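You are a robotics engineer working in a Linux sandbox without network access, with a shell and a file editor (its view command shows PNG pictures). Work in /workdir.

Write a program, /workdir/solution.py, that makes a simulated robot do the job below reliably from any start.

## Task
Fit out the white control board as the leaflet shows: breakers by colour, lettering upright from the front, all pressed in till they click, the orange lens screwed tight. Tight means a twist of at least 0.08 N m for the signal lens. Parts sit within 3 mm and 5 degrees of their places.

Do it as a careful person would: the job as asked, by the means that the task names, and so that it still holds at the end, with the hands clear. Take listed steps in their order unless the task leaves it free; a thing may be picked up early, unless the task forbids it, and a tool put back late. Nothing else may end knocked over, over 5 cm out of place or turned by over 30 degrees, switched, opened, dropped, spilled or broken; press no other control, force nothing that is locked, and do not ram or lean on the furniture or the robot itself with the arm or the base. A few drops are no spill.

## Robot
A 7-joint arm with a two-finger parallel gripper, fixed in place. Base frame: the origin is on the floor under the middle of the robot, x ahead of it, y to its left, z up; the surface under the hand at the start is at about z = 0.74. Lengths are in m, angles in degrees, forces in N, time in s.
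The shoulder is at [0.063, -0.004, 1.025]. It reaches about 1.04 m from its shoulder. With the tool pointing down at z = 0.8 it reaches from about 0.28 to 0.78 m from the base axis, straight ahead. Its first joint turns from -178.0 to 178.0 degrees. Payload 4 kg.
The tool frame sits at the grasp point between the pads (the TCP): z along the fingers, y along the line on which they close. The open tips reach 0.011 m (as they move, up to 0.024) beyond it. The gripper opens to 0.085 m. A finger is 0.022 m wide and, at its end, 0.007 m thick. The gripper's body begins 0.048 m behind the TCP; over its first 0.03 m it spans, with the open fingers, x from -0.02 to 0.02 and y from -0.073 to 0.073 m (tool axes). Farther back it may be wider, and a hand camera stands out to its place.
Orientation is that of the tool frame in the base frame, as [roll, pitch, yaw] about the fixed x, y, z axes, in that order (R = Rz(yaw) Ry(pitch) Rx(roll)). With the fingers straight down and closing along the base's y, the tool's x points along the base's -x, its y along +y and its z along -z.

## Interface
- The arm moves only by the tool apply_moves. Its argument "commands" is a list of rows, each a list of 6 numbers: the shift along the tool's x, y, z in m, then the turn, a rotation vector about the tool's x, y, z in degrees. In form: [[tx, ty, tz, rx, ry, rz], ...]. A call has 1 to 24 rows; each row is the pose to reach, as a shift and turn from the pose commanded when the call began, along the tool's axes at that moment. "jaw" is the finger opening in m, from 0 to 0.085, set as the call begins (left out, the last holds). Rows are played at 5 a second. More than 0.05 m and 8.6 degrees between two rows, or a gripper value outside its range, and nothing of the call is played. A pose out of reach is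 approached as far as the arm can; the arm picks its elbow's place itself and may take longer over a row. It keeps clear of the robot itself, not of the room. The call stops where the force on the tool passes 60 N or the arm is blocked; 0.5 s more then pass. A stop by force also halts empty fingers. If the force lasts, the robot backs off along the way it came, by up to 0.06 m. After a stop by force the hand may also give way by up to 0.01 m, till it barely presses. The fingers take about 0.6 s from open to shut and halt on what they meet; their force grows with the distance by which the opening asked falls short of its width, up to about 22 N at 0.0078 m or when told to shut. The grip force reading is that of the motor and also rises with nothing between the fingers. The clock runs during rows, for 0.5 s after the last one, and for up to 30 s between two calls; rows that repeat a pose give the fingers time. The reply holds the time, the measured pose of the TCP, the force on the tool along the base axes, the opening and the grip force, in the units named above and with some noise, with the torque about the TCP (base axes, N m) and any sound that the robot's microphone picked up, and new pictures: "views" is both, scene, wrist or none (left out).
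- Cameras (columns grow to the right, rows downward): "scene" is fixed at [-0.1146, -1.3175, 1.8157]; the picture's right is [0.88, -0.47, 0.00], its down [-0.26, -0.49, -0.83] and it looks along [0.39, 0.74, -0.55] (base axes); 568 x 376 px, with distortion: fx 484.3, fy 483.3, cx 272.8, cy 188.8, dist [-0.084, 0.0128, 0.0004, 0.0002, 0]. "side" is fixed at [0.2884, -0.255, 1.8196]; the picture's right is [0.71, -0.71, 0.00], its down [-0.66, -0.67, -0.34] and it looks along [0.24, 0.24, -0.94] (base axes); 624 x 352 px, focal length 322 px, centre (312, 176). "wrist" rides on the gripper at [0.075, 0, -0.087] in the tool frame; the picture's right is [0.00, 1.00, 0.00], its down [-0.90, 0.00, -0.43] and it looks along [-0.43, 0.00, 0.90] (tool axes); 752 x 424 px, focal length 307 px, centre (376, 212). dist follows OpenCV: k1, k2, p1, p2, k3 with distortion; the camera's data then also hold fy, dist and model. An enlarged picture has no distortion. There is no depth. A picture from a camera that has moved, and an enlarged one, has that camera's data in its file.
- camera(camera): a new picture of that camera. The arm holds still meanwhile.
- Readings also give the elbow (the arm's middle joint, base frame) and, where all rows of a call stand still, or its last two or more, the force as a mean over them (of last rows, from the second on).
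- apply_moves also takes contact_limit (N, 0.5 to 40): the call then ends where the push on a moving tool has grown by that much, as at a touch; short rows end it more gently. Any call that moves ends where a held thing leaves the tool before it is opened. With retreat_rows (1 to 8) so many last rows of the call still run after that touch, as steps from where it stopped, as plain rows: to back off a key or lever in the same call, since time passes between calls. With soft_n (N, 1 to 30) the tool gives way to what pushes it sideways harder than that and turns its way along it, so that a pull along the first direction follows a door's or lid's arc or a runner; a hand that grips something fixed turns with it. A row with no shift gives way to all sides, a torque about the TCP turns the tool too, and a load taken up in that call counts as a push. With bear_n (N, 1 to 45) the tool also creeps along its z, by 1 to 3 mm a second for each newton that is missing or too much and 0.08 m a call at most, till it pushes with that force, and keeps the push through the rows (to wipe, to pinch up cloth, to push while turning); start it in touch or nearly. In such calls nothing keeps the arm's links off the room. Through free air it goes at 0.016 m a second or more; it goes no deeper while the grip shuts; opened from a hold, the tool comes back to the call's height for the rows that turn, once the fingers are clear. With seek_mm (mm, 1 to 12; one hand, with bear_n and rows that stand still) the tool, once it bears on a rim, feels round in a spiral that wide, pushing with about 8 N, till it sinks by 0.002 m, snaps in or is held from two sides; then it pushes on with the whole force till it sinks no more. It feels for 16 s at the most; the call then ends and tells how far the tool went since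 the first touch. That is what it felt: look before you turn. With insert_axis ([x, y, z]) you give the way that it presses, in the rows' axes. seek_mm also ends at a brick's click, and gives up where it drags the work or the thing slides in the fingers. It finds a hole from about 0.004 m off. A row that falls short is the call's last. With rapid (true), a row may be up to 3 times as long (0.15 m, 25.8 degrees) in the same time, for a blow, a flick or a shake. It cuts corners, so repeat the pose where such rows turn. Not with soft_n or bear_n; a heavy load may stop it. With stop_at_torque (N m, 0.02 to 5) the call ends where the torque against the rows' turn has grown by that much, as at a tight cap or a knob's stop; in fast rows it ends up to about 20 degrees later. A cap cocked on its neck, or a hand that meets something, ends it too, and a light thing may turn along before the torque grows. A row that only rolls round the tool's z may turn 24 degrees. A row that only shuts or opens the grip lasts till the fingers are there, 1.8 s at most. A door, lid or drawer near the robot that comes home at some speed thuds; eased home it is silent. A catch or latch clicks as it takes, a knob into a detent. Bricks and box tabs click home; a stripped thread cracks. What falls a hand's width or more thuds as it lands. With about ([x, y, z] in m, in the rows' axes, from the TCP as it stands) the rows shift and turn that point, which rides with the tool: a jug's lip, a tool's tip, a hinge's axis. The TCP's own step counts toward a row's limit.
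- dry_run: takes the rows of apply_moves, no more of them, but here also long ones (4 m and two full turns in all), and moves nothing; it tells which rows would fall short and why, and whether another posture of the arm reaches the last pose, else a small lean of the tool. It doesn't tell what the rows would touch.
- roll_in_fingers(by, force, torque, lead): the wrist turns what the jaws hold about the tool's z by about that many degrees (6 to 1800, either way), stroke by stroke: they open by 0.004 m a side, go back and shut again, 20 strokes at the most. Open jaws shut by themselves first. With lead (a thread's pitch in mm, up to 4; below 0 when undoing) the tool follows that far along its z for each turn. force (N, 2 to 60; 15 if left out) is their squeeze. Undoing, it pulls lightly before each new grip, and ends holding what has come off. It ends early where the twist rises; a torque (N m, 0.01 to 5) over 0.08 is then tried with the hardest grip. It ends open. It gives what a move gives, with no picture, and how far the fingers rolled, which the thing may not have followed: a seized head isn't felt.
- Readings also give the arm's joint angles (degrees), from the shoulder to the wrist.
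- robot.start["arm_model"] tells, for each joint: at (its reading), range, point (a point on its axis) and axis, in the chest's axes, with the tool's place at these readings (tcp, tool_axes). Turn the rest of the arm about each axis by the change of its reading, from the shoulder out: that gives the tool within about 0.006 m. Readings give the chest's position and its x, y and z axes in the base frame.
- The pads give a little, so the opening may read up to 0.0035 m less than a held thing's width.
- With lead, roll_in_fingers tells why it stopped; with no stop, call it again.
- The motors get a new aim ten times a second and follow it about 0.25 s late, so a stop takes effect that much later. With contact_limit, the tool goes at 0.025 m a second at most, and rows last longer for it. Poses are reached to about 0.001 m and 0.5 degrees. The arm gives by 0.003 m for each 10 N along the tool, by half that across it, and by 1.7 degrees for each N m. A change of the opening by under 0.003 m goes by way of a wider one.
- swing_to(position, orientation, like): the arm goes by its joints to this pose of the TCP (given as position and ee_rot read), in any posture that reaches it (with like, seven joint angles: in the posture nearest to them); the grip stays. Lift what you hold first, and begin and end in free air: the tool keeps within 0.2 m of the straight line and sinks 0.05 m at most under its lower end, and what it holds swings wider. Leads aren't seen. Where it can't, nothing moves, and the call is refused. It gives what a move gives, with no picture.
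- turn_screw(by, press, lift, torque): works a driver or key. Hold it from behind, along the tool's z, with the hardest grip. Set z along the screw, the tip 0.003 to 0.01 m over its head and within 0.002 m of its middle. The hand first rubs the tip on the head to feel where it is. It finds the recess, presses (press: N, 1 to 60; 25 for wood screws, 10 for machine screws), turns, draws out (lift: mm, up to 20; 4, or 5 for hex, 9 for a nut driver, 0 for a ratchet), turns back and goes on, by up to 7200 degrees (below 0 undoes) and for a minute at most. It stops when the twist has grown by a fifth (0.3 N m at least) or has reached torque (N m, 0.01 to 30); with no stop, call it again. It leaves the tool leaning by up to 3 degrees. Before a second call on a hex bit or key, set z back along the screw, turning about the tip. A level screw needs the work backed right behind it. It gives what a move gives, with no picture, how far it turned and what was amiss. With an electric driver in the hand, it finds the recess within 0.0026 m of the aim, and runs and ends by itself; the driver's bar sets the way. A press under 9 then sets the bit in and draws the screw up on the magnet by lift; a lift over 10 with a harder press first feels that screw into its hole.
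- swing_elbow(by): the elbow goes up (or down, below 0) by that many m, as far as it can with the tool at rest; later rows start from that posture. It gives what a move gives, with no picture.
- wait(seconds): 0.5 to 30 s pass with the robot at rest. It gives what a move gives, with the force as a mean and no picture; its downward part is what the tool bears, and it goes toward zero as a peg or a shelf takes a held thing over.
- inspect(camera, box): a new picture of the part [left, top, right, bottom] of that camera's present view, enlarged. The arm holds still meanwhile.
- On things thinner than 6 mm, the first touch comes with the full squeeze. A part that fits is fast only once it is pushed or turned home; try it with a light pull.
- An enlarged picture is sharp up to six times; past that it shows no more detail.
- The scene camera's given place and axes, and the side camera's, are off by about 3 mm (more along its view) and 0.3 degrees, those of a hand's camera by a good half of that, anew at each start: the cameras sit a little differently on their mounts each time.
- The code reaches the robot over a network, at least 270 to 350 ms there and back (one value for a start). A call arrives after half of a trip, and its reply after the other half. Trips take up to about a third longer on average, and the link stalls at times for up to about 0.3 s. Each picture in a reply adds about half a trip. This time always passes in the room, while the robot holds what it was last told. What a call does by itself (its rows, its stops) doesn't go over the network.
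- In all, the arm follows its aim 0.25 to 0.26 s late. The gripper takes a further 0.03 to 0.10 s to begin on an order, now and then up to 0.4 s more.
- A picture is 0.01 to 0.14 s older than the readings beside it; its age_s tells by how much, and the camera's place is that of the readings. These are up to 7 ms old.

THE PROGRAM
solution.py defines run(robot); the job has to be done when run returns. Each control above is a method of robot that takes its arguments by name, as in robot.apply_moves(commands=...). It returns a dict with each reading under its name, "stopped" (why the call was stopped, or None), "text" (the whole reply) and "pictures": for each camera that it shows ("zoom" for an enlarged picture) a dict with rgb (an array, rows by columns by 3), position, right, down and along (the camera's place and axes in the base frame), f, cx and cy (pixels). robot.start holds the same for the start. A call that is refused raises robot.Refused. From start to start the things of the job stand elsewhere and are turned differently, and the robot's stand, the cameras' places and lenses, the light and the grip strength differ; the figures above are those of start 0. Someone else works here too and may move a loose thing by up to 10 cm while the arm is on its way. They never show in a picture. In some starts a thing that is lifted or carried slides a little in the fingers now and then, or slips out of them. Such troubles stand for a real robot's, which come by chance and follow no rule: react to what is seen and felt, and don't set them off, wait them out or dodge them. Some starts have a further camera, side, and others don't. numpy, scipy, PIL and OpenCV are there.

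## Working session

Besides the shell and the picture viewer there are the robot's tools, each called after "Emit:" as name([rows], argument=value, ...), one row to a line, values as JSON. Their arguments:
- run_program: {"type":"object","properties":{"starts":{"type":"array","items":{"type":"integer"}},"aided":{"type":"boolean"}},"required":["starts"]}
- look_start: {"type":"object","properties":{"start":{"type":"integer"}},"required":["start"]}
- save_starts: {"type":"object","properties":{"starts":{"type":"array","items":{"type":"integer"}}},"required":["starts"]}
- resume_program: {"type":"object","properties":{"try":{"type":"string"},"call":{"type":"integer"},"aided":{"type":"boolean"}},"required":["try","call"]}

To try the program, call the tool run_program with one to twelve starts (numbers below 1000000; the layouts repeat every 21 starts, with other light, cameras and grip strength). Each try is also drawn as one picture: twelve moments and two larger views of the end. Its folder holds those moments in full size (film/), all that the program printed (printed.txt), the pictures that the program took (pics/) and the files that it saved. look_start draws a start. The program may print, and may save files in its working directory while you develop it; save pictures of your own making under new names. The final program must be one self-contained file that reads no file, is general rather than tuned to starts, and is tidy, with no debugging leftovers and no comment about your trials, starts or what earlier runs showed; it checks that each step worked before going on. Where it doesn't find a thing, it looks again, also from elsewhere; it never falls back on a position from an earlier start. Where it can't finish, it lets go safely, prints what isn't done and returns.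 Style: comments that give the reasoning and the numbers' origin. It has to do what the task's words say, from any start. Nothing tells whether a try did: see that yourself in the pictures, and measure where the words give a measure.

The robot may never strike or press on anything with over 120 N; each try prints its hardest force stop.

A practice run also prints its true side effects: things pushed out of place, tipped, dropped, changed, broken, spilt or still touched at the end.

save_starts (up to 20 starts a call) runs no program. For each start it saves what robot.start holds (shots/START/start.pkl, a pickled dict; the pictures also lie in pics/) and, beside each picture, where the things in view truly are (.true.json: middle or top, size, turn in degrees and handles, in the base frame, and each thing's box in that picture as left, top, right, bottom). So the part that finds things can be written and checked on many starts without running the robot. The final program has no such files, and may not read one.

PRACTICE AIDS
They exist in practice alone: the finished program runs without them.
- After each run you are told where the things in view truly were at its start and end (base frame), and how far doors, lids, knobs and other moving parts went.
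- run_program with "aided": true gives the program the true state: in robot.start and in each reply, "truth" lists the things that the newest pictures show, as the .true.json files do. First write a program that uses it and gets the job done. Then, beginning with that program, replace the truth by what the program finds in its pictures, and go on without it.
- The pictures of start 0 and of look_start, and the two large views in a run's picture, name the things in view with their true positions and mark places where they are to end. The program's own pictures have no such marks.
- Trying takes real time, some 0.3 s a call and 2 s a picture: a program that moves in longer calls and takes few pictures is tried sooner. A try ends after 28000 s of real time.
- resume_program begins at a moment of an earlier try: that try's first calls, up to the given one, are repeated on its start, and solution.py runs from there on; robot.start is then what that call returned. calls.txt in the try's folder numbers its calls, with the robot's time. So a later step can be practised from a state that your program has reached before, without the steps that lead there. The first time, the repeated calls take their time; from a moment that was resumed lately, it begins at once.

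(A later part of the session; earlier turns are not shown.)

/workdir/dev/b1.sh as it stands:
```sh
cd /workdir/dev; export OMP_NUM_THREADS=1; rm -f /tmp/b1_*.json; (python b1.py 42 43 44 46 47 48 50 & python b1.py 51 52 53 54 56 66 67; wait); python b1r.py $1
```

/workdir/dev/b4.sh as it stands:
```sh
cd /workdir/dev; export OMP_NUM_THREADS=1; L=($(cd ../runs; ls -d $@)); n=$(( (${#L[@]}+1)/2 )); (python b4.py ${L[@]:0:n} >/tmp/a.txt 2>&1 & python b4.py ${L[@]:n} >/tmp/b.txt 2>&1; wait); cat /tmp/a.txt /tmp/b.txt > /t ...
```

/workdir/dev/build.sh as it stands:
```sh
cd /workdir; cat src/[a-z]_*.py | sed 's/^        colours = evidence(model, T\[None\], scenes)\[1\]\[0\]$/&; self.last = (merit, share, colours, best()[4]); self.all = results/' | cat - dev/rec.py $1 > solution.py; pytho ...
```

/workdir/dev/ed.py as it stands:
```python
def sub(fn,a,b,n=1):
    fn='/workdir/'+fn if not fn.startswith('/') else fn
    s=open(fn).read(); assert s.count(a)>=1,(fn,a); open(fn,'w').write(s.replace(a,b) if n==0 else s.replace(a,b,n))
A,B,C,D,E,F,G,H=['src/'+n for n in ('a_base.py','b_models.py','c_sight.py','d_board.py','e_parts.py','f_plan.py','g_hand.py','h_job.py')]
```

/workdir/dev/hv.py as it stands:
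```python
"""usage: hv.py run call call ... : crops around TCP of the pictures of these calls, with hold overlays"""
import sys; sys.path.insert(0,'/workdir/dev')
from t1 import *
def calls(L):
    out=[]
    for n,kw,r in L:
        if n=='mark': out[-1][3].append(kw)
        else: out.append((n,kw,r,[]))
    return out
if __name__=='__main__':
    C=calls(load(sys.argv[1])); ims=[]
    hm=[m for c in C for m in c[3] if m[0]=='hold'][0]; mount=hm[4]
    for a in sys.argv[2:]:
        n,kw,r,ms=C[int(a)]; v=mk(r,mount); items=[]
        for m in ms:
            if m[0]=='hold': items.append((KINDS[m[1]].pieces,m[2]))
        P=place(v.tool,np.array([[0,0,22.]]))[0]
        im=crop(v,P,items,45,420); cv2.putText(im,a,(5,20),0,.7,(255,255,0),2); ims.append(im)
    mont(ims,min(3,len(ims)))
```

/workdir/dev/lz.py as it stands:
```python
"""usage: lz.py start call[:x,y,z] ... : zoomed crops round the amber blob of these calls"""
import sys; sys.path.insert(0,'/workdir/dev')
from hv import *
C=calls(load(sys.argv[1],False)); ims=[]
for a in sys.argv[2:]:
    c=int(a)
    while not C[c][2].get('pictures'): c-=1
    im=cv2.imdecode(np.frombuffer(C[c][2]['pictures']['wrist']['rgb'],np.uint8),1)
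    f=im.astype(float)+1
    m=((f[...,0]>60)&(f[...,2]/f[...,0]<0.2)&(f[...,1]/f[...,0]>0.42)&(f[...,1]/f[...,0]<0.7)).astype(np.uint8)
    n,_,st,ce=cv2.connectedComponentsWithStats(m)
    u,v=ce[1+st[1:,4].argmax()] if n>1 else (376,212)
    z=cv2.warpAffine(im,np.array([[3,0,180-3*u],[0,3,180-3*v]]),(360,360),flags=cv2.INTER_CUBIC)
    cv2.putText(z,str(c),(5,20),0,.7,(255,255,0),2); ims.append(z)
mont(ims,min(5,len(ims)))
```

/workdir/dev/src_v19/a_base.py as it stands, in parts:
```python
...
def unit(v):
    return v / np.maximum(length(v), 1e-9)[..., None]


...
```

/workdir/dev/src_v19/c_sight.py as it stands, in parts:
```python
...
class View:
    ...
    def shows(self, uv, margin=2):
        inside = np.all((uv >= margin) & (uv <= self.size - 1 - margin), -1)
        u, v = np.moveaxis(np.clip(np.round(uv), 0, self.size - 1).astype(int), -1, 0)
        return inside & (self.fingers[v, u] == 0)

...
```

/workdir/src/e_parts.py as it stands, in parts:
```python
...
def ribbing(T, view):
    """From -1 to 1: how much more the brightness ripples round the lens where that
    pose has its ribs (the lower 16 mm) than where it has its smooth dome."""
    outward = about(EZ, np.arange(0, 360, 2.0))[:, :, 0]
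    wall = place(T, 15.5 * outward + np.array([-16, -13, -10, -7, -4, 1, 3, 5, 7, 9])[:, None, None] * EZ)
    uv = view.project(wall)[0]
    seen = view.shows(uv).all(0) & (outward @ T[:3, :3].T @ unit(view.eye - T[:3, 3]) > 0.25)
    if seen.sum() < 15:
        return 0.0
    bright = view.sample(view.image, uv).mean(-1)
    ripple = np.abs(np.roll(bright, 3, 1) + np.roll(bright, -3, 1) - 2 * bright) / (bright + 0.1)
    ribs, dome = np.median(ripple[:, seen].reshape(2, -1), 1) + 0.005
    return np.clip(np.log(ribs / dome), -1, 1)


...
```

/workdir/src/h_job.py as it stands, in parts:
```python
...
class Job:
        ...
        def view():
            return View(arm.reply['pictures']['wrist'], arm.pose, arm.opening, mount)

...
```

```bash
cd /workdir/dev && python3 - <<'EOF'
from ed import *
sub(E,'''    seen = view.shows(uv).all(0) & (outward @ T[:3, :3].T @ unit(view.eye - T[:3, 3]) > 0.25)
    if seen.sum() < 15:
        return 0.0
''','''    facing = outward @ T[:3, :3].T @ unit(view.eye - T[:3, 3])
    seen = view.shows(uv).all(0) & (facing > 0.25)
    if not seen.any():
        return 0.0
''')
sub(E,'''    return np.clip(np.log(ribs / dome), -1, 1)
''','''    # Seen end on, the wall tells little.
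    return np.clip(np.log(ribs / dome), -1, 1) * min(3 * (facing[seen].max() - 0.25), 1)
''')
EOF
bash b1.sh 2>&1 | tail -2 | cut -c1-200; bash b4.sh '027_*' '028_*'; cd ..; bash dev/build.sh dev/x_lens.py
```

```text
481 bad 29 (target 22) none 3 weak 0
G 5/0/102  O 11/0/99  Y 0/0/115  com 4/0/18  con 8/0/92  len 0/0/21  rad 1/0/17  reg 0/0/17  
103
07 269 con G NONE tilt0 e1.2 y1 t2 v2  k4 2s 2.7/1/0.75
07 312 con O G NONE tilt0 e0.2 y0 t0 v2  tilt0 e7.6 y0 t180 v1 BAD k4 2s 2.7/0/0.91 1.9/7/0.88
09 131 len  tilt94 e3.5 y0 t-94 v1 BAD k3 1s 3.0/3/0.90
12 146 len  tilt153 e8.4 y0 t-124 v2 BAD k4 3s 2.9/8/0.62
12 282 con  tilt124 e3.4 y0 t-66 v3 BAD k3 4s 2.5/3/0.52
06 20 com  tilt-1 e171.5 y99 t99 v2 BAD k2 0s 4.3/171/0.65
06 53 reg  tilt-1 e171.5 y99 t99 v2 BAD k2 0s 4.8/171/0.80
06 84 rad  tilt-1 e171.5 y99 t99 v2 BAD k2 1s 5.0/171/0.74
06 111 len  tilt-1 e171.5 y99 t99 v2 BAD k2 1s 3.3/171/0.64
06 121 len  tilt-1 e171.5 y99 t99 v2 BAD k2 1s 3.3/171/0.68
06 206 con  tilt-1 e171.5 y99 t99 v2 BAD k2 1s 4.6/171/0.95
06 235 con  tilt-1 e171.5 y99 t99 v2 BAD k2 1s 3.1/171/0.83 3.1/171/0.83
06 252 con  tilt-1 e171.5 y99 t99 v3 BAD k3 4s 0.4/171/0.67 0.5/171/0.71 2.2/171/0.68 0.5/171/0.47 0.5/171/0.62
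06 257 con  tilt-1 e171.5 y99 t99 v3 BAD k3 4s 0.0/171/0.52 -0.1/171/0.41 2.4/171/0.78 0.5/171/0.67
06 321 con  tilt-1 e171.5 y99 t99 v2 BAD k2 1s 2.6/171/0.91 1.0/171/0.41 0.1/171/0.52
07 21 com  tilt-1 e171.5 y99 t99 v2 BAD k2 1s 4.4/171/0.73
07 49 reg  tilt-1 e171.5 y99 t99 v2 BAD k2 1s 5.0/171/0.91
07 78 rad  tilt-1 e171.5 y99 t99 v2 BAD k2 0s 5.2/171/0.88
07 107 len  tilt-1 e171.5 y99 t99 v1 BAD k2 1s 3.4/171/0.89
07 161 con  tilt-1 e171.5 y99 t99 v2 BAD k2 1s 0.2/171/0.61 3.4/171/0.90
07 190 con  tilt-1 e171.5 y99 t99 v2 BAD k2 1s -0.3/171/0.47 3.0/171/0.93
07 218 con  tilt-1 e171.5 y99 t99 v2 BAD k2 1s 1.4/171/0.72
07 245 con  tilt-1 e171.5 y99 t99 v2 BAD k2 1s 1.7/171/0.79
08 25 com  tilt-1 e171.5 y99 t99 v2 BAD k2 0s 2.2/171/0.63
08 76 reg  tilt-1 e171.5 y99 t99 v2 BAD k2 0s 3.8/171/0.77
08 105 rad  tilt-1 e171.5 y99 t99 v2 BAD k2 0s 2.1/171/0.79
08 158 len  tilt-1 e171.5 y99 t99 v1 BAD k2 1s 4.7/171/0.94
08 223 con  tilt-1 e171.5 y99 t99 v2 BAD k2 1s 4.6/171/0.84
08 248 con  tilt-1 e171.5 y99 t99 v2 BAD k2 1s 0.1/171/0.54 0.7/171/0.72 2.6/171/0.90
08 277 con  tilt-1 e171.5 y99 t99 v2 BAD k2 1s 0.1/171/0.48 0.5/171/0.53 0.0/171/0.51 2.4/171/0.82
08 308 con  tilt-1 e171.5 y99 t99 v2 BAD k2 1s 4.0/171/0.78 1.2/171/0.67
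13 20 com  tilt-1 e171.5 y99 t99 v2 BAD k2 1s -0.0/171/0.47 3.0/171/0.54
13 47 reg  tilt-1 e171.5 y99 t99 v2 BAD k2 1s 4.7/171/0.86
13 75 rad  tilt-1 e171.5 y99 t99 v2 BAD k2 0s 4.8/171/0.85
13 102 len  tilt-1 e171.5 y99 t99 v2 BAD k2 3s 4.2/171/0.90 4.2/171/0.90
13 163 con  tilt-1 e171.5 y99 t99 v2 BAD k2 1s 2.5/171/0.93
13 190 con  tilt-1 e171.5 y99 t99 v2 BAD k2 0s 2.4/171/0.78
13 229 con  tilt-1 e171.5 y99 t99 v2 BAD k2 1s 4.3/171/0.88
13 259 con  tilt-1 e171.5 y99 t99 v3 BAD k3 3s 2.4/171/0.93 0.4/171/0.78
14 21 com  tilt-1 e171.5 y99 t99 v2 BAD k2 1s 4.6/171/0.62
14 49 reg  tilt-1 e171.5 y99 t99 v2 BAD k2 1s 2.1/171/0.77
14 90 rad  tilt-1 e171.5 y99 t99 v2 BAD k2 1s 5.2/171/0.84
14 118 len  tilt-1 e171.5 y99 t99 v2 BAD k2 1s 3.7/171/0.75
14 173 con  tilt-1 e171.5 y99 t99 v3 BAD k3 4s -0.0/171/0.47 -0.2/171/0.42 1.8/171/0.91 1.5/171/0.54
14 202 con  tilt-1 e171.5 y99 t99 v2 BAD k2 1s 4.2/171/0.88
14 232 con  tilt-1 e171.5 y99 t99 v2 BAD k2 0s 2.6/171/0.88
14 262 con  tilt-1 e171.5 y99 t99 v2 BAD k2 1s 1.4/171/0.80
15 23 com  tilt-1 e171.5 y99 t99 v2 BAD k2 1s 4.4/171/0.52 1.1/171/0.82
15 50 reg  tilt-1 e171.5 y99 t99 v2 BAD k2 0s 4.8/171/0.94
15 76 reg  tilt-1 e171.5 y99 t99 v2 BAD k2 1s 4.1/171/0.98
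15 104 rad  tilt-1 e171.5 y99 t99 v2 BAD k2 1s 4.0/171/0.94
15 164 len  tilt-1 e171.5 y99 t99 v2 BAD k2 1s 4.2/171/0.78
15 168 len  tilt-1 e171.5 y99 t99 v2 BAD k2 1s 4.0/171/0.79
15 325 len  tilt-1 e171.5 y99 t99 v2 BAD k2 1s 4.5/171/0.94
15 333 len  tilt-1 e171.5 y99 t99 v2 BAD k2 1s 4.2/171/0.85
15 343 len  tilt-1 e171.5 y99 t99 v2 BAD k2 1s 4.4/171/0.95
15 351 len  tilt-1 e171.5 y99 t99 v2 BAD k2 1s 4.3/171/0.92
15 363 len  tilt-1 e171.5 y99 t99 v2 BAD k2 1s 4.4/171/0.92
15 391 len con NONE k4 9s -0.1/171/0.44 -0.4/171/0.43 -0.2/171/0.43 1.2/171/0.79 1.2/171/0.81
15 420 len con  tilt-1 e171.5 y99 t99 v1 BAD tilt-1 e171.5 y99 t99 v2 BAD k2 2s 4.6/171/0.97 3.2/171/0.84 0.1/171/0.60
15 426 len  tilt-1 e171.5 y99 t99 v1 BAD k2 1s 4.5/171/1.00
15 460 len con  tilt-1 e171.5 y99 t99 v2 BAD tilt-1 e171.5 y99 t99 v2 BAD k2 2s 4.2/171/0.75 3.8/171/0.94 0.7/171/0.57 0.7/171/0.59
15 486 len con NONE tilt-1 e171.5 y99 t99 v2 BAD k4 1s 1.6/171/0.86
2534 solution.py
```

Emit:
run_program(starts=[115,106,108,112,109,110], aided=true)

```text
start 115: the program ran to its end; ended at 570 s after 208 calls; force stops 0; side effects: none; picture: runs/029_start115/film.png
truly, at the start (base frame, m): orange breaker middle [0.512, 0.145, 0.77], turned -90.0 degrees; green breaker middle [0.512, -0.365, 0.77], turned -90.0 degrees; yellow breaker middle [0.512, 0.265, 0.77], turned -90.0 degrees; orange breaker middle [0.512, -0.405, 0.77], turned -90.0 degrees; orange breaker middle [0.512, 0.225, 0.77], turned -90.0 degrees; yellow breaker middle [0.512, -0.445, 0.77], turned -90.0 degrees; green breaker middle [0.512, 0.185, 0.77], turned -90.0 degrees; orange breaker middle [0.512, -0.325, 0.77], turned -90.0 degrees; speed controller middle [0.445, 0.114, 0.752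], turned -92.0 degrees; speed controller middle [0.603, 0.324, 0.76], turned 44.0 degrees; speed controller middle [0.8, -0.479, 0.758], turned 126.0 degrees; speed controller middle [0.442, -0.472, 0.752], turned -77.0 degrees; robot computer middle [0.47, 0.353, 0.752], turned 28.0 degrees; voltage regulator middle [0.622, -0.337, 0.761], turned 58.0 degrees; robot radio middle [0.705, -0.324, 0.761], turned 42.0 degrees; signal lens middle [0.64, -0.445, 0.77], turned -90.0 degrees
truly, at the end (base frame, m): orange breaker middle [0.512, 0.145, 0.77], turned -90.0 degrees; green breaker middle [0.512, -0.365, 0.77], turned -90.0 degrees; yellow breaker middle [0.512, 0.265, 0.77], turned -90.0 degrees; orange breaker middle [0.512, -0.405, 0.77], turned -90.0 degrees; orange breaker middle [0.512, 0.225, 0.77], turned -90.0 degrees; yellow breaker middle [0.512, -0.445, 0.77], turned -90.0 degrees; green breaker middle [0.512, 0.185, 0.77], turned -90.0 degrees; orange breaker middle [0.512, -0.325, 0.77], turned -90.0 degrees; speed controller middle [0.445, 0.114, 0.752], turned -92.0 degrees; speed controller middle [0.603, 0.324, 0.76], turned 44.0 degrees; speed controller middle [0.801, -0.479, 0.758], turned 126.0 degrees; speed controller middle [0.442, -0.472, 0.752], turned -77.0 degrees; robot computer middle [0.47, 0.353, 0.752], turned 28.0 degrees; voltage regulator middle [0.621, -0.34, 0.761], turned 61.0 degrees; robot radio middle [0.706, -0.325, 0.761], turned 43.0 degrees; signal lens middle [0.706, -0.233, 0.79], turned 57.0 degrees
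All 16 parts are in.
calls 209 sim 570 real 777 cpu 80

start 106: the program ran to its end; ended at 570 s after 215 calls; force stops 0; side effects: none; picture: runs/029_start106/film.png
truly, at the start (base frame, m): orange breaker middle [0.622, 0.159, 0.756], turned 138.0 degrees; green breaker middle [0.612, -0.315, 0.77], turned -90.0 degrees; yellow breaker middle [0.612, 0.315, 0.77], turned -90.0 degrees; orange breaker middle [0.612, -0.355, 0.77], turned -90.0 degrees; orange breaker middle [0.612, 0.275, 0.77], turned -90.0 degrees; yellow breaker middle [0.612, -0.395, 0.77], turned -90.0 degrees; green breaker middle [0.614, 0.215, 0.768], turned -78.0 degrees; orange breaker middle [0.612, -0.275, 0.77], turned -90.0 degrees; speed controller middle [0.9, 0.265, 0.752], turned -94.0 degrees; speed controller middle [0.605, 0.387, 0.759], turned -41.0 degrees; speed controller middle [0.525, -0.333, 0.752], turned 89.0 degrees; speed controller middle [0.552, -0.187, 0.759], turned -106.0 degrees; robot computer middle [0.723, 0.232, 0.763], turned 104.0 degrees; voltage regulator middle [0.553, -0.409, 0.756], turned 86.0 degrees; robot radio middle [0.685, -0.453, 0.759], turned -131.0 degrees; signal lens middle [0.766, -0.402, 0.77], turned 86.0 degrees
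truly, at the end (base frame, m): orange breaker middle [0.622, 0.159, 0.756], turned 94.0 degrees; green breaker middle [0.612, -0.315, 0.77], turned -90.0 degrees; yellow breaker middle [0.612, 0.315, 0.77], turned -90.0 degrees; orange breaker middle [0.612, -0.355, 0.77], turned -90.0 degrees; orange breaker middle [0.612, 0.275, 0.77], turned -90.0 degrees; yellow breaker middle [0.612, -0.395, 0.77], turned -90.0 degrees; green breaker middle [0.614, 0.215, 0.768], turned -78.0 degrees; orange breaker middle [0.612, -0.275, 0.77], turned -90.0 degrees; speed controller middle [0.9, 0.265, 0.752], turned -94.0 degrees; speed controller middle [0.605, 0.387, 0.759], turned -41.0 degrees; speed controller middle [0.525, -0.333, 0.752], turned 89.0 degrees; speed controller middle [0.552, -0.187, 0.759], turned -105.0 degrees; robot computer middle [0.723, 0.232, 0.763], turned 104.0 degrees; voltage regulator middle [0.553, -0.409, 0.756], turned 86.0 degrees; robot radio middle [0.685, -0.454, 0.759], turned -130.0 degrees; signal lens middle [0.806, -0.183, 0.79], turned -117.0 degrees
All 16 parts are in.
calls 216 sim 570 real 729 cpu 66

start 108: the program ran to its end; ended at 563 s after 202 calls; force stops 0; side effects: none; picture: runs/029_start108/film.png
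truly, at the start (base frame, m): orange breaker middle [0.512, 0.445, 0.77], turned -90.0 degrees; green breaker middle [0.512, -0.065, 0.77], turned -90.0 degrees; yellow breaker middle [0.512, 0.565, 0.77], turned -90.0 degrees; orange breaker middle [0.512, -0.105, 0.77], turned -90.0 degrees; orange breaker middle [0.512, 0.528, 0.771], turned -90.0 degrees; yellow breaker middle [0.512, -0.145, 0.77], turned -90.0 degrees; green breaker middle [0.505, 0.506, 0.763], turned 90.0 degrees; orange breaker middle [0.512, -0.025, 0.77], turned -90.0 degrees; speed controller middle [0.421, 0.209, 0.752], turned 93.0 degrees; speed controller middle [0.604, 0.552, 0.763], turned -14.0 degrees; speed controller middle [0.628, -0.218, 0.752], turned -176.0 degrees; speed controller middle [0.417, 0.06, 0.752], turned -99.0 degrees; robot computer middle [0.515, 0.653, 0.758], turned -49.0 degrees; voltage regulator middle [0.429, -0.016, 0.75], turned 78.0 degrees; robot radio middle [0.764, -0.124, 0.761], turned 57.0 degrees; signal lens middle [0.685, -0.157, 0.77], turned -160.0 degrees
truly, at the end (base frame, m): orange breaker middle [0.512, 0.445, 0.77], turned -90.0 degrees; green breaker middle [0.512, -0.065, 0.77], turned -90.0 degrees; yellow breaker middle [0.512, 0.565, 0.77], turned -90.0 degrees; orange breaker middle [0.512, -0.105, 0.77], turned -90.0 degrees; orange breaker middle [0.512, 0.528, 0.771], turned -90.0 degrees; yellow breaker middle [0.512, -0.145, 0.77], turned -90.0 degrees; green breaker middle [0.505, 0.506, 0.763], turned 90.0 degrees; orange breaker middle [0.512, -0.025, 0.77], turned -90.0 degrees; speed controller middle [0.42, 0.209, 0.752], turned 94.0 degrees; speed controller middle [0.604, 0.552, 0.763], turned -14.0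 degrees; speed controller middle [0.628, -0.218, 0.752], turned -176.0 degrees; speed controller middle [0.417, 0.06, 0.752], turned -99.0 degrees; robot computer middle [0.515, 0.653, 0.758], turned -49.0 degrees; voltage regulator middle [0.429, -0.016, 0.75], turned 78.0 degrees; robot radio middle [0.764, -0.124, 0.761], turned 57.0 degrees; signal lens middle [0.706, 0.067, 0.79], turned -21.0 degrees
All 16 parts are in.
calls 203 sim 562 real 760 cpu 77

start 112: the program ran to its end; ended at 585 s after 196 calls; force stops 0; side effects: none; picture: runs/029_start112/film.png
truly, at the start (base frame, m): orange breaker middle [0.512, 0.145, 0.77], turned -90.0 degrees; green breaker middle [0.512, -0.364, 0.771], turned -88.0 degrees; yellow breaker middle [0.512, 0.265, 0.77], turned -90.0 degrees; orange breaker middle [0.525, -0.385, 0.764], turned -88.0 degrees; orange breaker middle [0.512, 0.225, 0.77], turned -90.0 degrees; yellow breaker middle [0.512, -0.445, 0.77], turned -90.0 degrees; green breaker middle [0.512, 0.185, 0.77], turned -90.0 degrees; orange breaker middle [0.519, -0.294, 0.756], turned 93.0 degrees; speed controller middle [0.436, 0.311, 0.752], turned -140.0 degrees; speed controller middle [0.444, 0.161, 0.752], turned 91.0 degrees; speed controller middle [0.463, -0.505, 0.758], turned 152.0 degrees; speed controller middle [0.772, -0.52, 0.752], turned 165.0 degrees; robot computer middle [0.52, 0.328, 0.76], turned 90.0 degrees; voltage regulator middle [0.632, -0.508, 0.757], turned 79.0 degrees; robot radio middle [0.796, -0.386, 0.757], turned 117.0 degrees; signal lens middle [0.64, -0.445, 0.77], turned -90.0 degrees
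truly, at the end (base frame, m): orange breaker middle [0.512, 0.145, 0.77], turned -90.0 degrees; green breaker middle [0.512, -0.364, 0.771], turned -89.0 degrees; yellow breaker middle [0.512, 0.265, 0.77], turned -90.0 degrees; orange breaker middle [0.525, -0.385, 0.763], turned -89.0 degrees; orange breaker middle [0.512, 0.225, 0.77], turned -90.0 degrees; yellow breaker middle [0.512, -0.445, 0.77], turned -90.0 degrees; green breaker middle [0.512, 0.185, 0.77], turned -90.0 degrees; orange breaker middle [0.519, -0.294, 0.756], turned 93.0 degrees; speed controller middle [0.436, 0.311, 0.752], turned -140.0 degrees; speed controller middle [0.444, 0.161, 0.752], turned 91.0 degrees; speed controller middle [0.463, -0.505, 0.758], turned 152.0 degrees; speed controller middle [0.772, -0.52, 0.752], turned 165.0 degrees; robot computer middle [0.52, 0.328, 0.76], turned 90.0 degrees; voltage regulator middle [0.632, -0.508, 0.757], turned 79.0 degrees; robot radio middle [0.796, -0.386, 0.757], turned 117.0 degrees; signal lens middle [0.208, -0.526, 0.756], turned 134.0 degrees
  trouble: the fingers met something 5 mm short of the grip
  trouble: the fingers met something 7 mm short of the grip
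  no signal lens is to be seen
  no signal lens is to be seen
  no signal lens is to be seen
  no signal lens is to be seen
Not done: signal lens for the socket at (126, -143)
calls 197 sim 585 real 735 cpu 93

start 109: the program ran to its end; ended at 613 s after 219 calls; force stops 0; side effects: none; picture: runs/029_start109/film.png
truly, at the start (base frame, m): orange breaker middle [0.492, 0.12, 0.756], turned -123.0 degrees; green breaker middle [0.512, -0.365, 0.77], turned -90.0 degrees; yellow breaker middle [0.512, 0.265, 0.77], turned -90.0 degrees; orange breaker middle [0.512, -0.405, 0.77], turned -90.0 degrees; orange breaker middle [0.512, 0.225, 0.77], turned -90.0 degrees; yellow breaker middle [0.512, -0.445, 0.77], turned -90.0 degrees; green breaker middle [0.512, 0.185, 0.77], turned -90.0 degrees; orange breaker middle [0.512, -0.325, 0.77], turned -90.0 degrees; speed controller middle [0.617, 0.203, 0.763], turned -15.0 degrees; speed controller middle [0.752, 0.207, 0.763], turned 130.0 degrees; speed controller middle [0.418, -0.053, 0.752], turned 67.0 degrees; speed controller middle [0.428, -0.433, 0.752], turned 88.0 degrees; robot computer middle [0.633, 0.296, 0.763], turned 47.0 degrees; voltage regulator middle [0.806, -0.342, 0.75], turned 175.0 degrees; robot radio middle [0.537, -0.533, 0.75], turned -124.0 degrees; signal lens middle [0.64, -0.445, 0.77], turned -90.0 degrees
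truly, at the end (base frame, m): orange breaker middle [0.492, 0.12, 0.756], turned -123.0 degrees; green breaker middle [0.512, -0.365, 0.77], turned -90.0 degrees; yellow breaker middle [0.512, 0.265, 0.77], turned -90.0 degrees; orange breaker middle [0.512, -0.405, 0.77], turned -89.0 degrees; orange breaker middle [0.512, 0.225, 0.77], turned -90.0 degrees; yellow breaker middle [0.512, -0.445, 0.77], turned -89.0 degrees; green breaker middle [0.512, 0.185, 0.77], turned -90.0 degrees; orange breaker middle [0.512, -0.325, 0.77], turned -90.0 degrees; speed controller middle [0.617, 0.203, 0.763], turned -15.0 degrees; speed controller middle [0.752, 0.207, 0.763], turned 130.0 degrees; speed controller middle [0.417, -0.053, 0.752], turned 67.0 degrees; speed controller middle [0.427, -0.433, 0.752], turned 88.0 degrees; robot computer middle [0.633, 0.296, 0.763], turned 47.0 degrees; voltage regulator middle [0.806, -0.342, 0.75], turned 175.0 degrees; robot radio middle [0.537, -0.533, 0.75], turned -124.0 degrees; signal lens middle [0.706, -0.233, 0.79], turned -81.0 degrees
All 16 parts are in.
calls 220 sim 613 real 822 cpu 80

start 110: the program ran to its end; ended at 821 s after 283 calls; force stops 0; side effects: none; picture: runs/029_start110/film.png
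truly, at the start (base frame, m): orange breaker middle [0.526, 0.116, 0.756], turned -104.0 degrees; green breaker middle [0.512, -0.365, 0.77], turned -90.0 degrees; yellow breaker middle [0.512, 0.265, 0.77], turned -90.0 degrees; orange breaker middle [0.512, -0.405, 0.77], turned -90.0 degrees; orange breaker middle [0.512, 0.225, 0.77], turned -90.0 degrees; yellow breaker middle [0.55, -0.445, 0.756], turned -180.0 degrees; green breaker middle [0.512, 0.185, 0.77], turned -90.0 degrees; orange breaker middle [0.512, -0.325, 0.77], turned -90.0 degrees; speed controller middle [0.709, 0.172, 0.763], turned -104.0 degrees; speed controller middle [0.608, 0.195, 0.763], turned 146.0 degrees; speed controller middle [0.425, -0.319, 0.752], turned 175.0 degrees; speed controller middle [0.617, -0.324, 0.763], turned 150.0 degrees; robot computer middle [0.696, 0.296, 0.763], turned 131.0 degrees; voltage regulator middle [0.422, -0.433, 0.75], turned 51.0 degrees; robot radio middle [0.43, -0.238, 0.756], turned -39.0 degrees; signal lens middle [0.636, -0.454, 0.77], turned 36.0 degrees
truly, at the end (base frame, m): orange breaker middle [0.526, 0.116, 0.756], turned -104.0 degrees; green breaker middle [0.512, -0.365, 0.77], turned -90.0 degrees; yellow breaker middle [0.512, 0.265, 0.77], turned -90.0 degrees; orange breaker middle [0.512, -0.405, 0.77], turned -90.0 degrees; orange breaker middle [0.512, 0.225, 0.77], turned -90.0 degrees; yellow breaker middle [0.55, -0.445, 0.756], turned 180.0 degrees; green breaker middle [0.512, 0.185, 0.77], turned -90.0 degrees; orange breaker middle [0.511, -0.325, 0.77], turned -90.0 degrees; speed controller middle [0.709, 0.172, 0.763], turned -104.0 degrees; speed controller middle [0.608, 0.195, 0.763], turned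 146.0 degrees; speed controller middle [0.425, -0.319, 0.752], turned 175.0 degrees; speed controller middle [0.617, -0.324, 0.763], turned 149.0 degrees; robot computer middle [0.696, 0.296, 0.763], turned 131.0 degrees; voltage regulator middle [0.422, -0.433, 0.75], turned 51.0 degrees; robot radio middle [0.429, -0.238, 0.756], turned -39.0 degrees; signal lens middle [0.706, -0.233, 0.79], turned 104.0 degrees
  trouble: it does not go over the socket
  trouble: it is held so that it cannot be turned
All 16 parts are in.
calls 284 sim 821 real 1086 cpu 102
```

```bash
cd /workdir; grep -h "lens\|trouble" runs/029_start112/dev.txt | sed 's/  */ /g' | cut -c1-150 | tail -22; echo; grep -h "trouble\|stopped\|felt\|hold\|the lens" runs/029_start110/dev.txt | sed 's/  */ /g' | cut -c1-150 | tail -24; grep -h "the lens:" runs/029_*/dev.txt
```

```text
[75 234] refit signal lens True [ -0.1 0.1 0.1 -0.1 0.1 -159.6] 3 [4.07, 0.75, 1.0, 0.6] at [ 101.3 -216.4 10.7] tilt 0
[75 234] signal lens for the socket at (126, -143)
[83 250] trouble: DEV drop signal lens at [ 135. -195. 48.]
[87 260] found signal lens [ 145.1 -207.8 10.7] tilt 0 2
[94 287] refit signal lens True [-0.2 0.1 0.2 -0. -0. 32.3] 3 [3.74, 0.77, 1.0, 0.6] at [ 144.9 -207.7 10.9] tilt 0
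[94 287] signal lens for the socket at (126, -143)
[102 302] trouble: DEV drop signal lens at [ 86. -73. 68.]
[106 312] found signal lens [ 83. -71.6 18.9] tilt 0 2
[107 318] refit signal lens True [ -0.2 0.1 0.2 -0. -0. 175.3] 3 [3.98, 0.8, 0.97, 0.6] at [ 82.8 -71.5 19. ] tilt 0
[107 318] signal lens for the socket at (126, -143)
[115 333] trouble: DEV drop signal lens at [ 70. -171. 54.]
[119 342] found signal lens [ 78.9 -272.6 8. ] tilt 90 1
[120 349] refit signal lens True [-0.5 -0. 2.2 -2.3 4.3 -0.9] 2 [4.38, 0.77, 1.0, 0.25] at [ 78.4 -272.6 10.2] tilt 93
[120 349] signal lens for the bench at (-170, -200), on the way
[131 374] refit signal lens True [-0.3 1.1 0.1 -0. -0. -1.2] 1 [4.84, 0.93, 0.99, 0.6] at [-170.4 -198.8 -0.4] tilt 0
[131 374] signal lens for the socket at (126, -143)
[139 389] trouble: DEV drop signal lens at [ 97. -157. 52.]
[157 448] no signal lens is to be seen
[170 492] no signal lens is to be seen
[183 537] no signal lens is to be seen
[196 585] no signal lens is to be seen
[196 585] Not done: signal lens for the socket at (126, -143)

[151 409] trouble: DEV drop signal lens at [139. -0. 60.]
[166 456] at [-0.2 -0.4 -0.3] tilt 0.4 F [1. 0.5 0.7] M [0.01, -0.01, 0.03] [] stopped in row 5: the force on the tool lean 45
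[178 482] trouble: DEV drop signal lens at [ -1. -261. 51.]
[191 528] hold doubt 0.0 [ 0.1 0.1 0.4 -0.2 0.1 -0. ] open 31.3 TRUE [1.3 0.4 1.1] tilt 157/0
[197 535] at [-0.6 0.3 14.3] tilt 0.2 F [0.1 1.2 0.5] M [0.02, 0.0, -0.01] [] stopped in row 3: the force on the tool lean 7
[198 553] it was felt in signal lens []
[198 553] it stopped 6.8 mm high; lifting it to measure again
[199 555] hold doubt 0.5 [ 0.3 0.1 -2.3 -0.1 0.2 -0. ] open 31.3 TRUE [ 2. -0.2 1. ] tilt 156/1
[202 559] at [ 0.4 0.2 16.7] tilt 0.2 F [0.8 0.2 0.4] M [0.0, -0.04, 0.01] [] stopped in row 2: the force on the tool lean 7
[203 577] it was felt in signal lens []
[203 577] it stopped 9.2 mm high; lifting it to measure again
[204 579] hold doubt 1.0 [ 0. 0.1 -0. -0.1 0.1 -0. ] open 30.6 TRUE [1.5 0.1 2.9] tilt 156/1
[208 584] at [ 0.1 -0.1 16.8] tilt 0.3 F [ 0. -0.1 -0.3] M [0.03, 0.01, 0.0] [] stopped in row 3: the force on the tool lean 7
[209 602] it was felt in signal lens []
[209 602] it stopped 9.1 mm high; lifting it to measure again
[209 602] trouble: it does not go over the socket
[213 610] at [-0.2 -0.3 1.6] tilt 0.4 F [ 0.8 -0.3 0.9] M [0.02, 0.01, -0.01] [] stopped in row 4: the force on the tool lean 7
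[231 669] hold doubt 0.0 [ -2.4 0.4 1.5 -0. -43.7 -0.1] open 31.1 TRUE [ 0.3 0.2 -2.5] tilt 63/0
[231 669] trouble: it is held so that it cannot be turned
[236 683] at [-0.6 -0.2 -4.3] tilt 0.3 F [ 0.9 -0.1 0.5] M [-0.02, -0.01, 0.0] [] stopped in row 7: the force on the tool lean 14
[248 718] hold doubt 0.0 [ 1.8 0.2 1.1 -0. -0.1 -0. ] open 29.2 TRUE [0.1 0.1 2.7] tilt 2/0
[254 726] at [-0.1 -0.2 5.5] tilt 0.2 F [0. 0.2 0.3] M [0.04, -0.03, 0.04] [] stopped in row 6: the force on the tool lean 60
[256 729] trouble: DEV screw trouble at wound 0
[281 818] the lens: wound 722 h 0.7 twist 0.18 True []
[213 567]   the lens: wound 716 h 15.3 twist 0.16 True []
[200 560]   the lens: wound 721 h 3.5 twist 0.26 True []
[217 609]   the lens: wound 721 h 3.0 twist 0.24 True []
[281 818]   the lens: wound 722 h 0.7 twist 0.18 True []
[206 567]   the lens: wound 720 h 8.5 twist 0.26 True []
```

View /workdir/runs/029_start112/film.png

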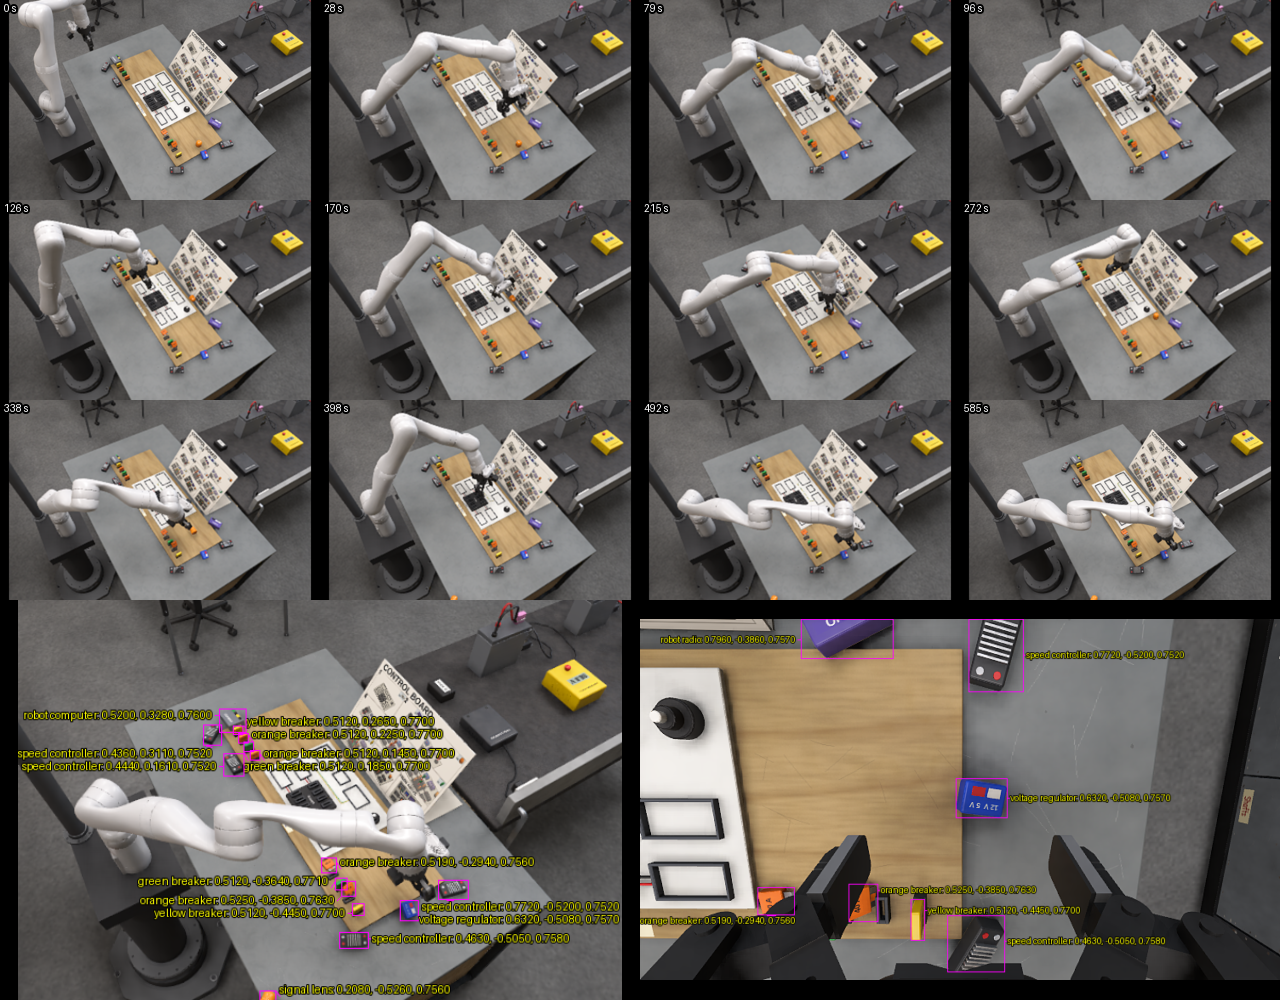

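```bash
cd /workdir && for s in 115 108; do grep -h "wound\|trouble\|hold\| at \[" runs/029_start$s/dev.txt | sed 's/  */ /g' | cut -c1-150 | tail -14; echo; done; grep -h "wound" runs/026_start10[1-3]/dev.txt | sed 's/  */ /g' | cut -c1-100
```

```text
[150 398] refit regulator True [ 0.4 0.9 0.6 -0. -0. 0.2] 2 [4.81, 0.97, 0.95, 0.25] at [ 41.2 -249.8 2.6] tilt 0
[151 402] refit regulator True [-0.1 0. -0.1 -0. 0. -0.1] 3 [5.18, 0.98, 0.95, 0.25] at [ 41.1 -249.7 2.5] tilt 0
[152 411] refit signal lens True [ -0. -0.1 -0.1 -79.3 -42.5 -0.5] 3 [3.94, 0.77, 1.0, 0.25] at [ -21.8 -211.3 8.1] tilt 90
[161 432] at [ 0.5 -0.4 1.2] tilt 0.3 F [ 0. -1.4 0.8] M [0.02, -0.01, 0.02] [] stopped in row 5: the force on the tool lean 45
[164 440] refit signal lens True [-0.5 -0.4 0. -0. -0. -1. ] 1 [4.63, 0.82, 0.99, 0.6] at [-170.5 -200.4 -0.5] tilt 0
[170 454] hold doubt 0.0 [ 0.1 -0.2 0.2 -0.1 0.1 -0. ] open 30.1 TRUE [ 0.4 -0.1 -0.2] tilt 0/0
[174 460] at [ 0.2 -0.7 3.6] tilt 0.2 F [ 0.2 -0.1 -0.1] M [0.0, -0.03, 0.02] [] stopped in row 9: the force on the tool lean 0
[176 463] trouble: DEV screw trouble at wound 0
[178 468] refit signal lens True [-0.4 -0.1 4.3 -0.1 0.1 0. ] 1 [4.6, 0.91, 0.99, 0.9] at [ 125.6 -143.1 35.8] tilt 0
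[179 472] refit signal lens True [ 0. 0.1 -0.2 0.1 0.1 1.4] 2 [4.32, 0.97, 1.0, 0.9] at [ 125.7 -143. 35.5] tilt 0
[192 516] wound 320 h 6.7 twist -0.03 [-3.4 0.6 0.5] False []
[198 539] wound 640 h 6.2 twist -0.01 [-0.9 0.3 2.1] False []
[204 564] wound 720 h 8.5 twist 0.04 [ 0.5 -1.4 1.1] True []
[206 567] the lens: wound 720 h 8.5 twist 0.26 True []

[133 370] refit signal lens True [-0. 0.1 0.5 87.2 22.2 0.3] 3 [4.0, 0.84, 1.0, 0.0] at [ 73.6 -165.4 16.6] tilt 90
[142 393] at [-0.1 -0.1 2.7] tilt 0.4 F [ 0.3 -0.1 0.6] M [0.05, 0.01, 0.06] [] stopped in row 4: the force on the tool lean 60
[145 400] refit signal lens True [-1.1 -0.3 0. -0. 0. 25.3] 1 [4.74, 0.8, 1.0, 0.6] at [ 48.6 -240.3 10.5] tilt 0
[153 415] trouble: DEV drop signal lens at [84. 4. 64.]
[158 429] refit signal lens True [-0.1 -0. 0.1 -0.1 0. 89.9] 3 [3.82, 0.71, 1.0, 0.6] at [84.3 22.5 18.8] tilt 0
[164 444] hold doubt 0.0 [-0. 0. -0.4 0. 0.1 0. ] open 30.4 TRUE [ 0.6 -0.4 -0.5] tilt 0/0
[167 449] at [0.1 0.1 3.9] tilt 0.1 F [0. 0.6 1.1] M [0.0, -0.03, 0.01] [] stopped in row 10: the force on the tool lean 0
[169 458] wound 320 h 2.1 twist -0.00 [1.6 1.8 4.6] False []
[175 474] trouble: DEV screw trouble at wound 320
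[177 481] refit signal lens True [-0.2 -0.3 2.5 -0.3 0.2 -2.7] 1 [4.59, 0.95, 1.0, 0.9] at [ 125.7 -143.5 34. ] tilt 0
[178 485] refit signal lens True [-0. 0.1 -0.4 0.3 0.1 0.4] 2 [4.4, 0.98, 1.0, 0.9] at [ 125.6 -143.3 33.6] tilt 0
[191 530] wound 640 h 3.5 twist 0.03 [1.6 1. 3.6] False []
[197 555] wound 721 h 3.5 twist -0.02 [0.2 0.5 0.3] True []
[200 560] the lens: wound 721 h 3.5 twist 0.26 True []

[75 203] wound 320 h 1.8 twist -0.01 [-0.7 1.7 2.9] False []
[83 230] wound 640 h 0.2 twist 0.00 [1.2 1.5 1.9] False []
[89 254] wound 720 h 0.4 twist 0.07 [ 0.5 0.6 -0.1] True []
[91 257] the lens: wound 720 h 0.4 twist 0.28 True []
[74 194] wound 240 h 2.2 twist 0.01 [ 1.5 -1.8 4. ] False []
[82 220] wound 560 h 1.2 twist 0.01 [0.2 0.7 5. ] False []
[89 249] wound 721 h 0.9 twist 0.03 [-0.2 -0.4 1.3] True []
[91 252] the lens: wound 721 h 0.9 twist 0.20 True []
[76 201] wound 240 h 2.6 twist 0.01 [ 1.6 -0.4 -3.7] False []
[84 226] wound 560 h 0.7 twist 0.02 [-1.6 -0.2 4.4] False []
[94 274] wound 858 h -1.3 twist -0.04 [ 1.2 -0.7 1.6] True []
[98 280] the lens: wound 858 h -1.3 twist 0.23 True []
```

```bash
cd /workdir && grep -h "lens\|trouble" runs/029_start110/dev.txt | sed 's/  */ /g' | cut -c1-150 | tail -22 | head -16; cd dev; python lz.py 110 180 181 182 183 191 214 222 231
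```

```text
[185 508] found signal lens [ -42.2 -249.2 15.9] tilt 54 1
[186 514] refit signal lens True [ 1.6 -0.4 -1.4 -11. -26. -20.9] 2 [2.15, 0.44, 0.92, -0.01] at [ -40.6 -249.6 14.5] tilt 26
[186 514] signal lens for the socket at (126, -143)
[198 553] it was felt in signal lens []
[203 577] it was felt in signal lens []
[209 602] it was felt in signal lens []
[209 602] trouble: it does not go over the socket
[217 617] agree signal lens 0.60 
[217 617] refit signal lens True [ -0.4 -3.6 3.6 0.4 -20.8 12.5] 1 [3.47, 0.67, 0.99, 0.0] at [-170.6 -3.9 4.7] tilt 21
[218 623] refit signal lens True [ 0. 0.9 -7.7 -41.8 -63.9 -80.3] 1 [3.75, 0.52, 1.0, 0.25] at [-170.5 -3. -3. ] tilt 90
[226 655] refit signal lens True [ 0.3 0.2 0. 0. 0. -1.5] 2 [3.53, 0.49, 1.0, 0.25] at [-170.2 -2.8 -3. ] tilt 90
[226 655] signal lens for the socket at (126, -143)
[231 669] trouble: it is held so that it cannot be turned
[240 692] agree signal lens 0.41 
[240 692] refit signal lens True [-4.4 5. 4.2 1.6 89.7 -2.1] 1 [5.39, 0.94, 1.0, 0.25] at [-175. 4.8 -3.1] tilt 90
[241 697] refit signal lens True [-0.3 0.2 -0.1 0. 0. -0.3] 2 [4.8, 0.89, 1.0, 0.25] at [-175.2 5. -3.2] tilt 90
```

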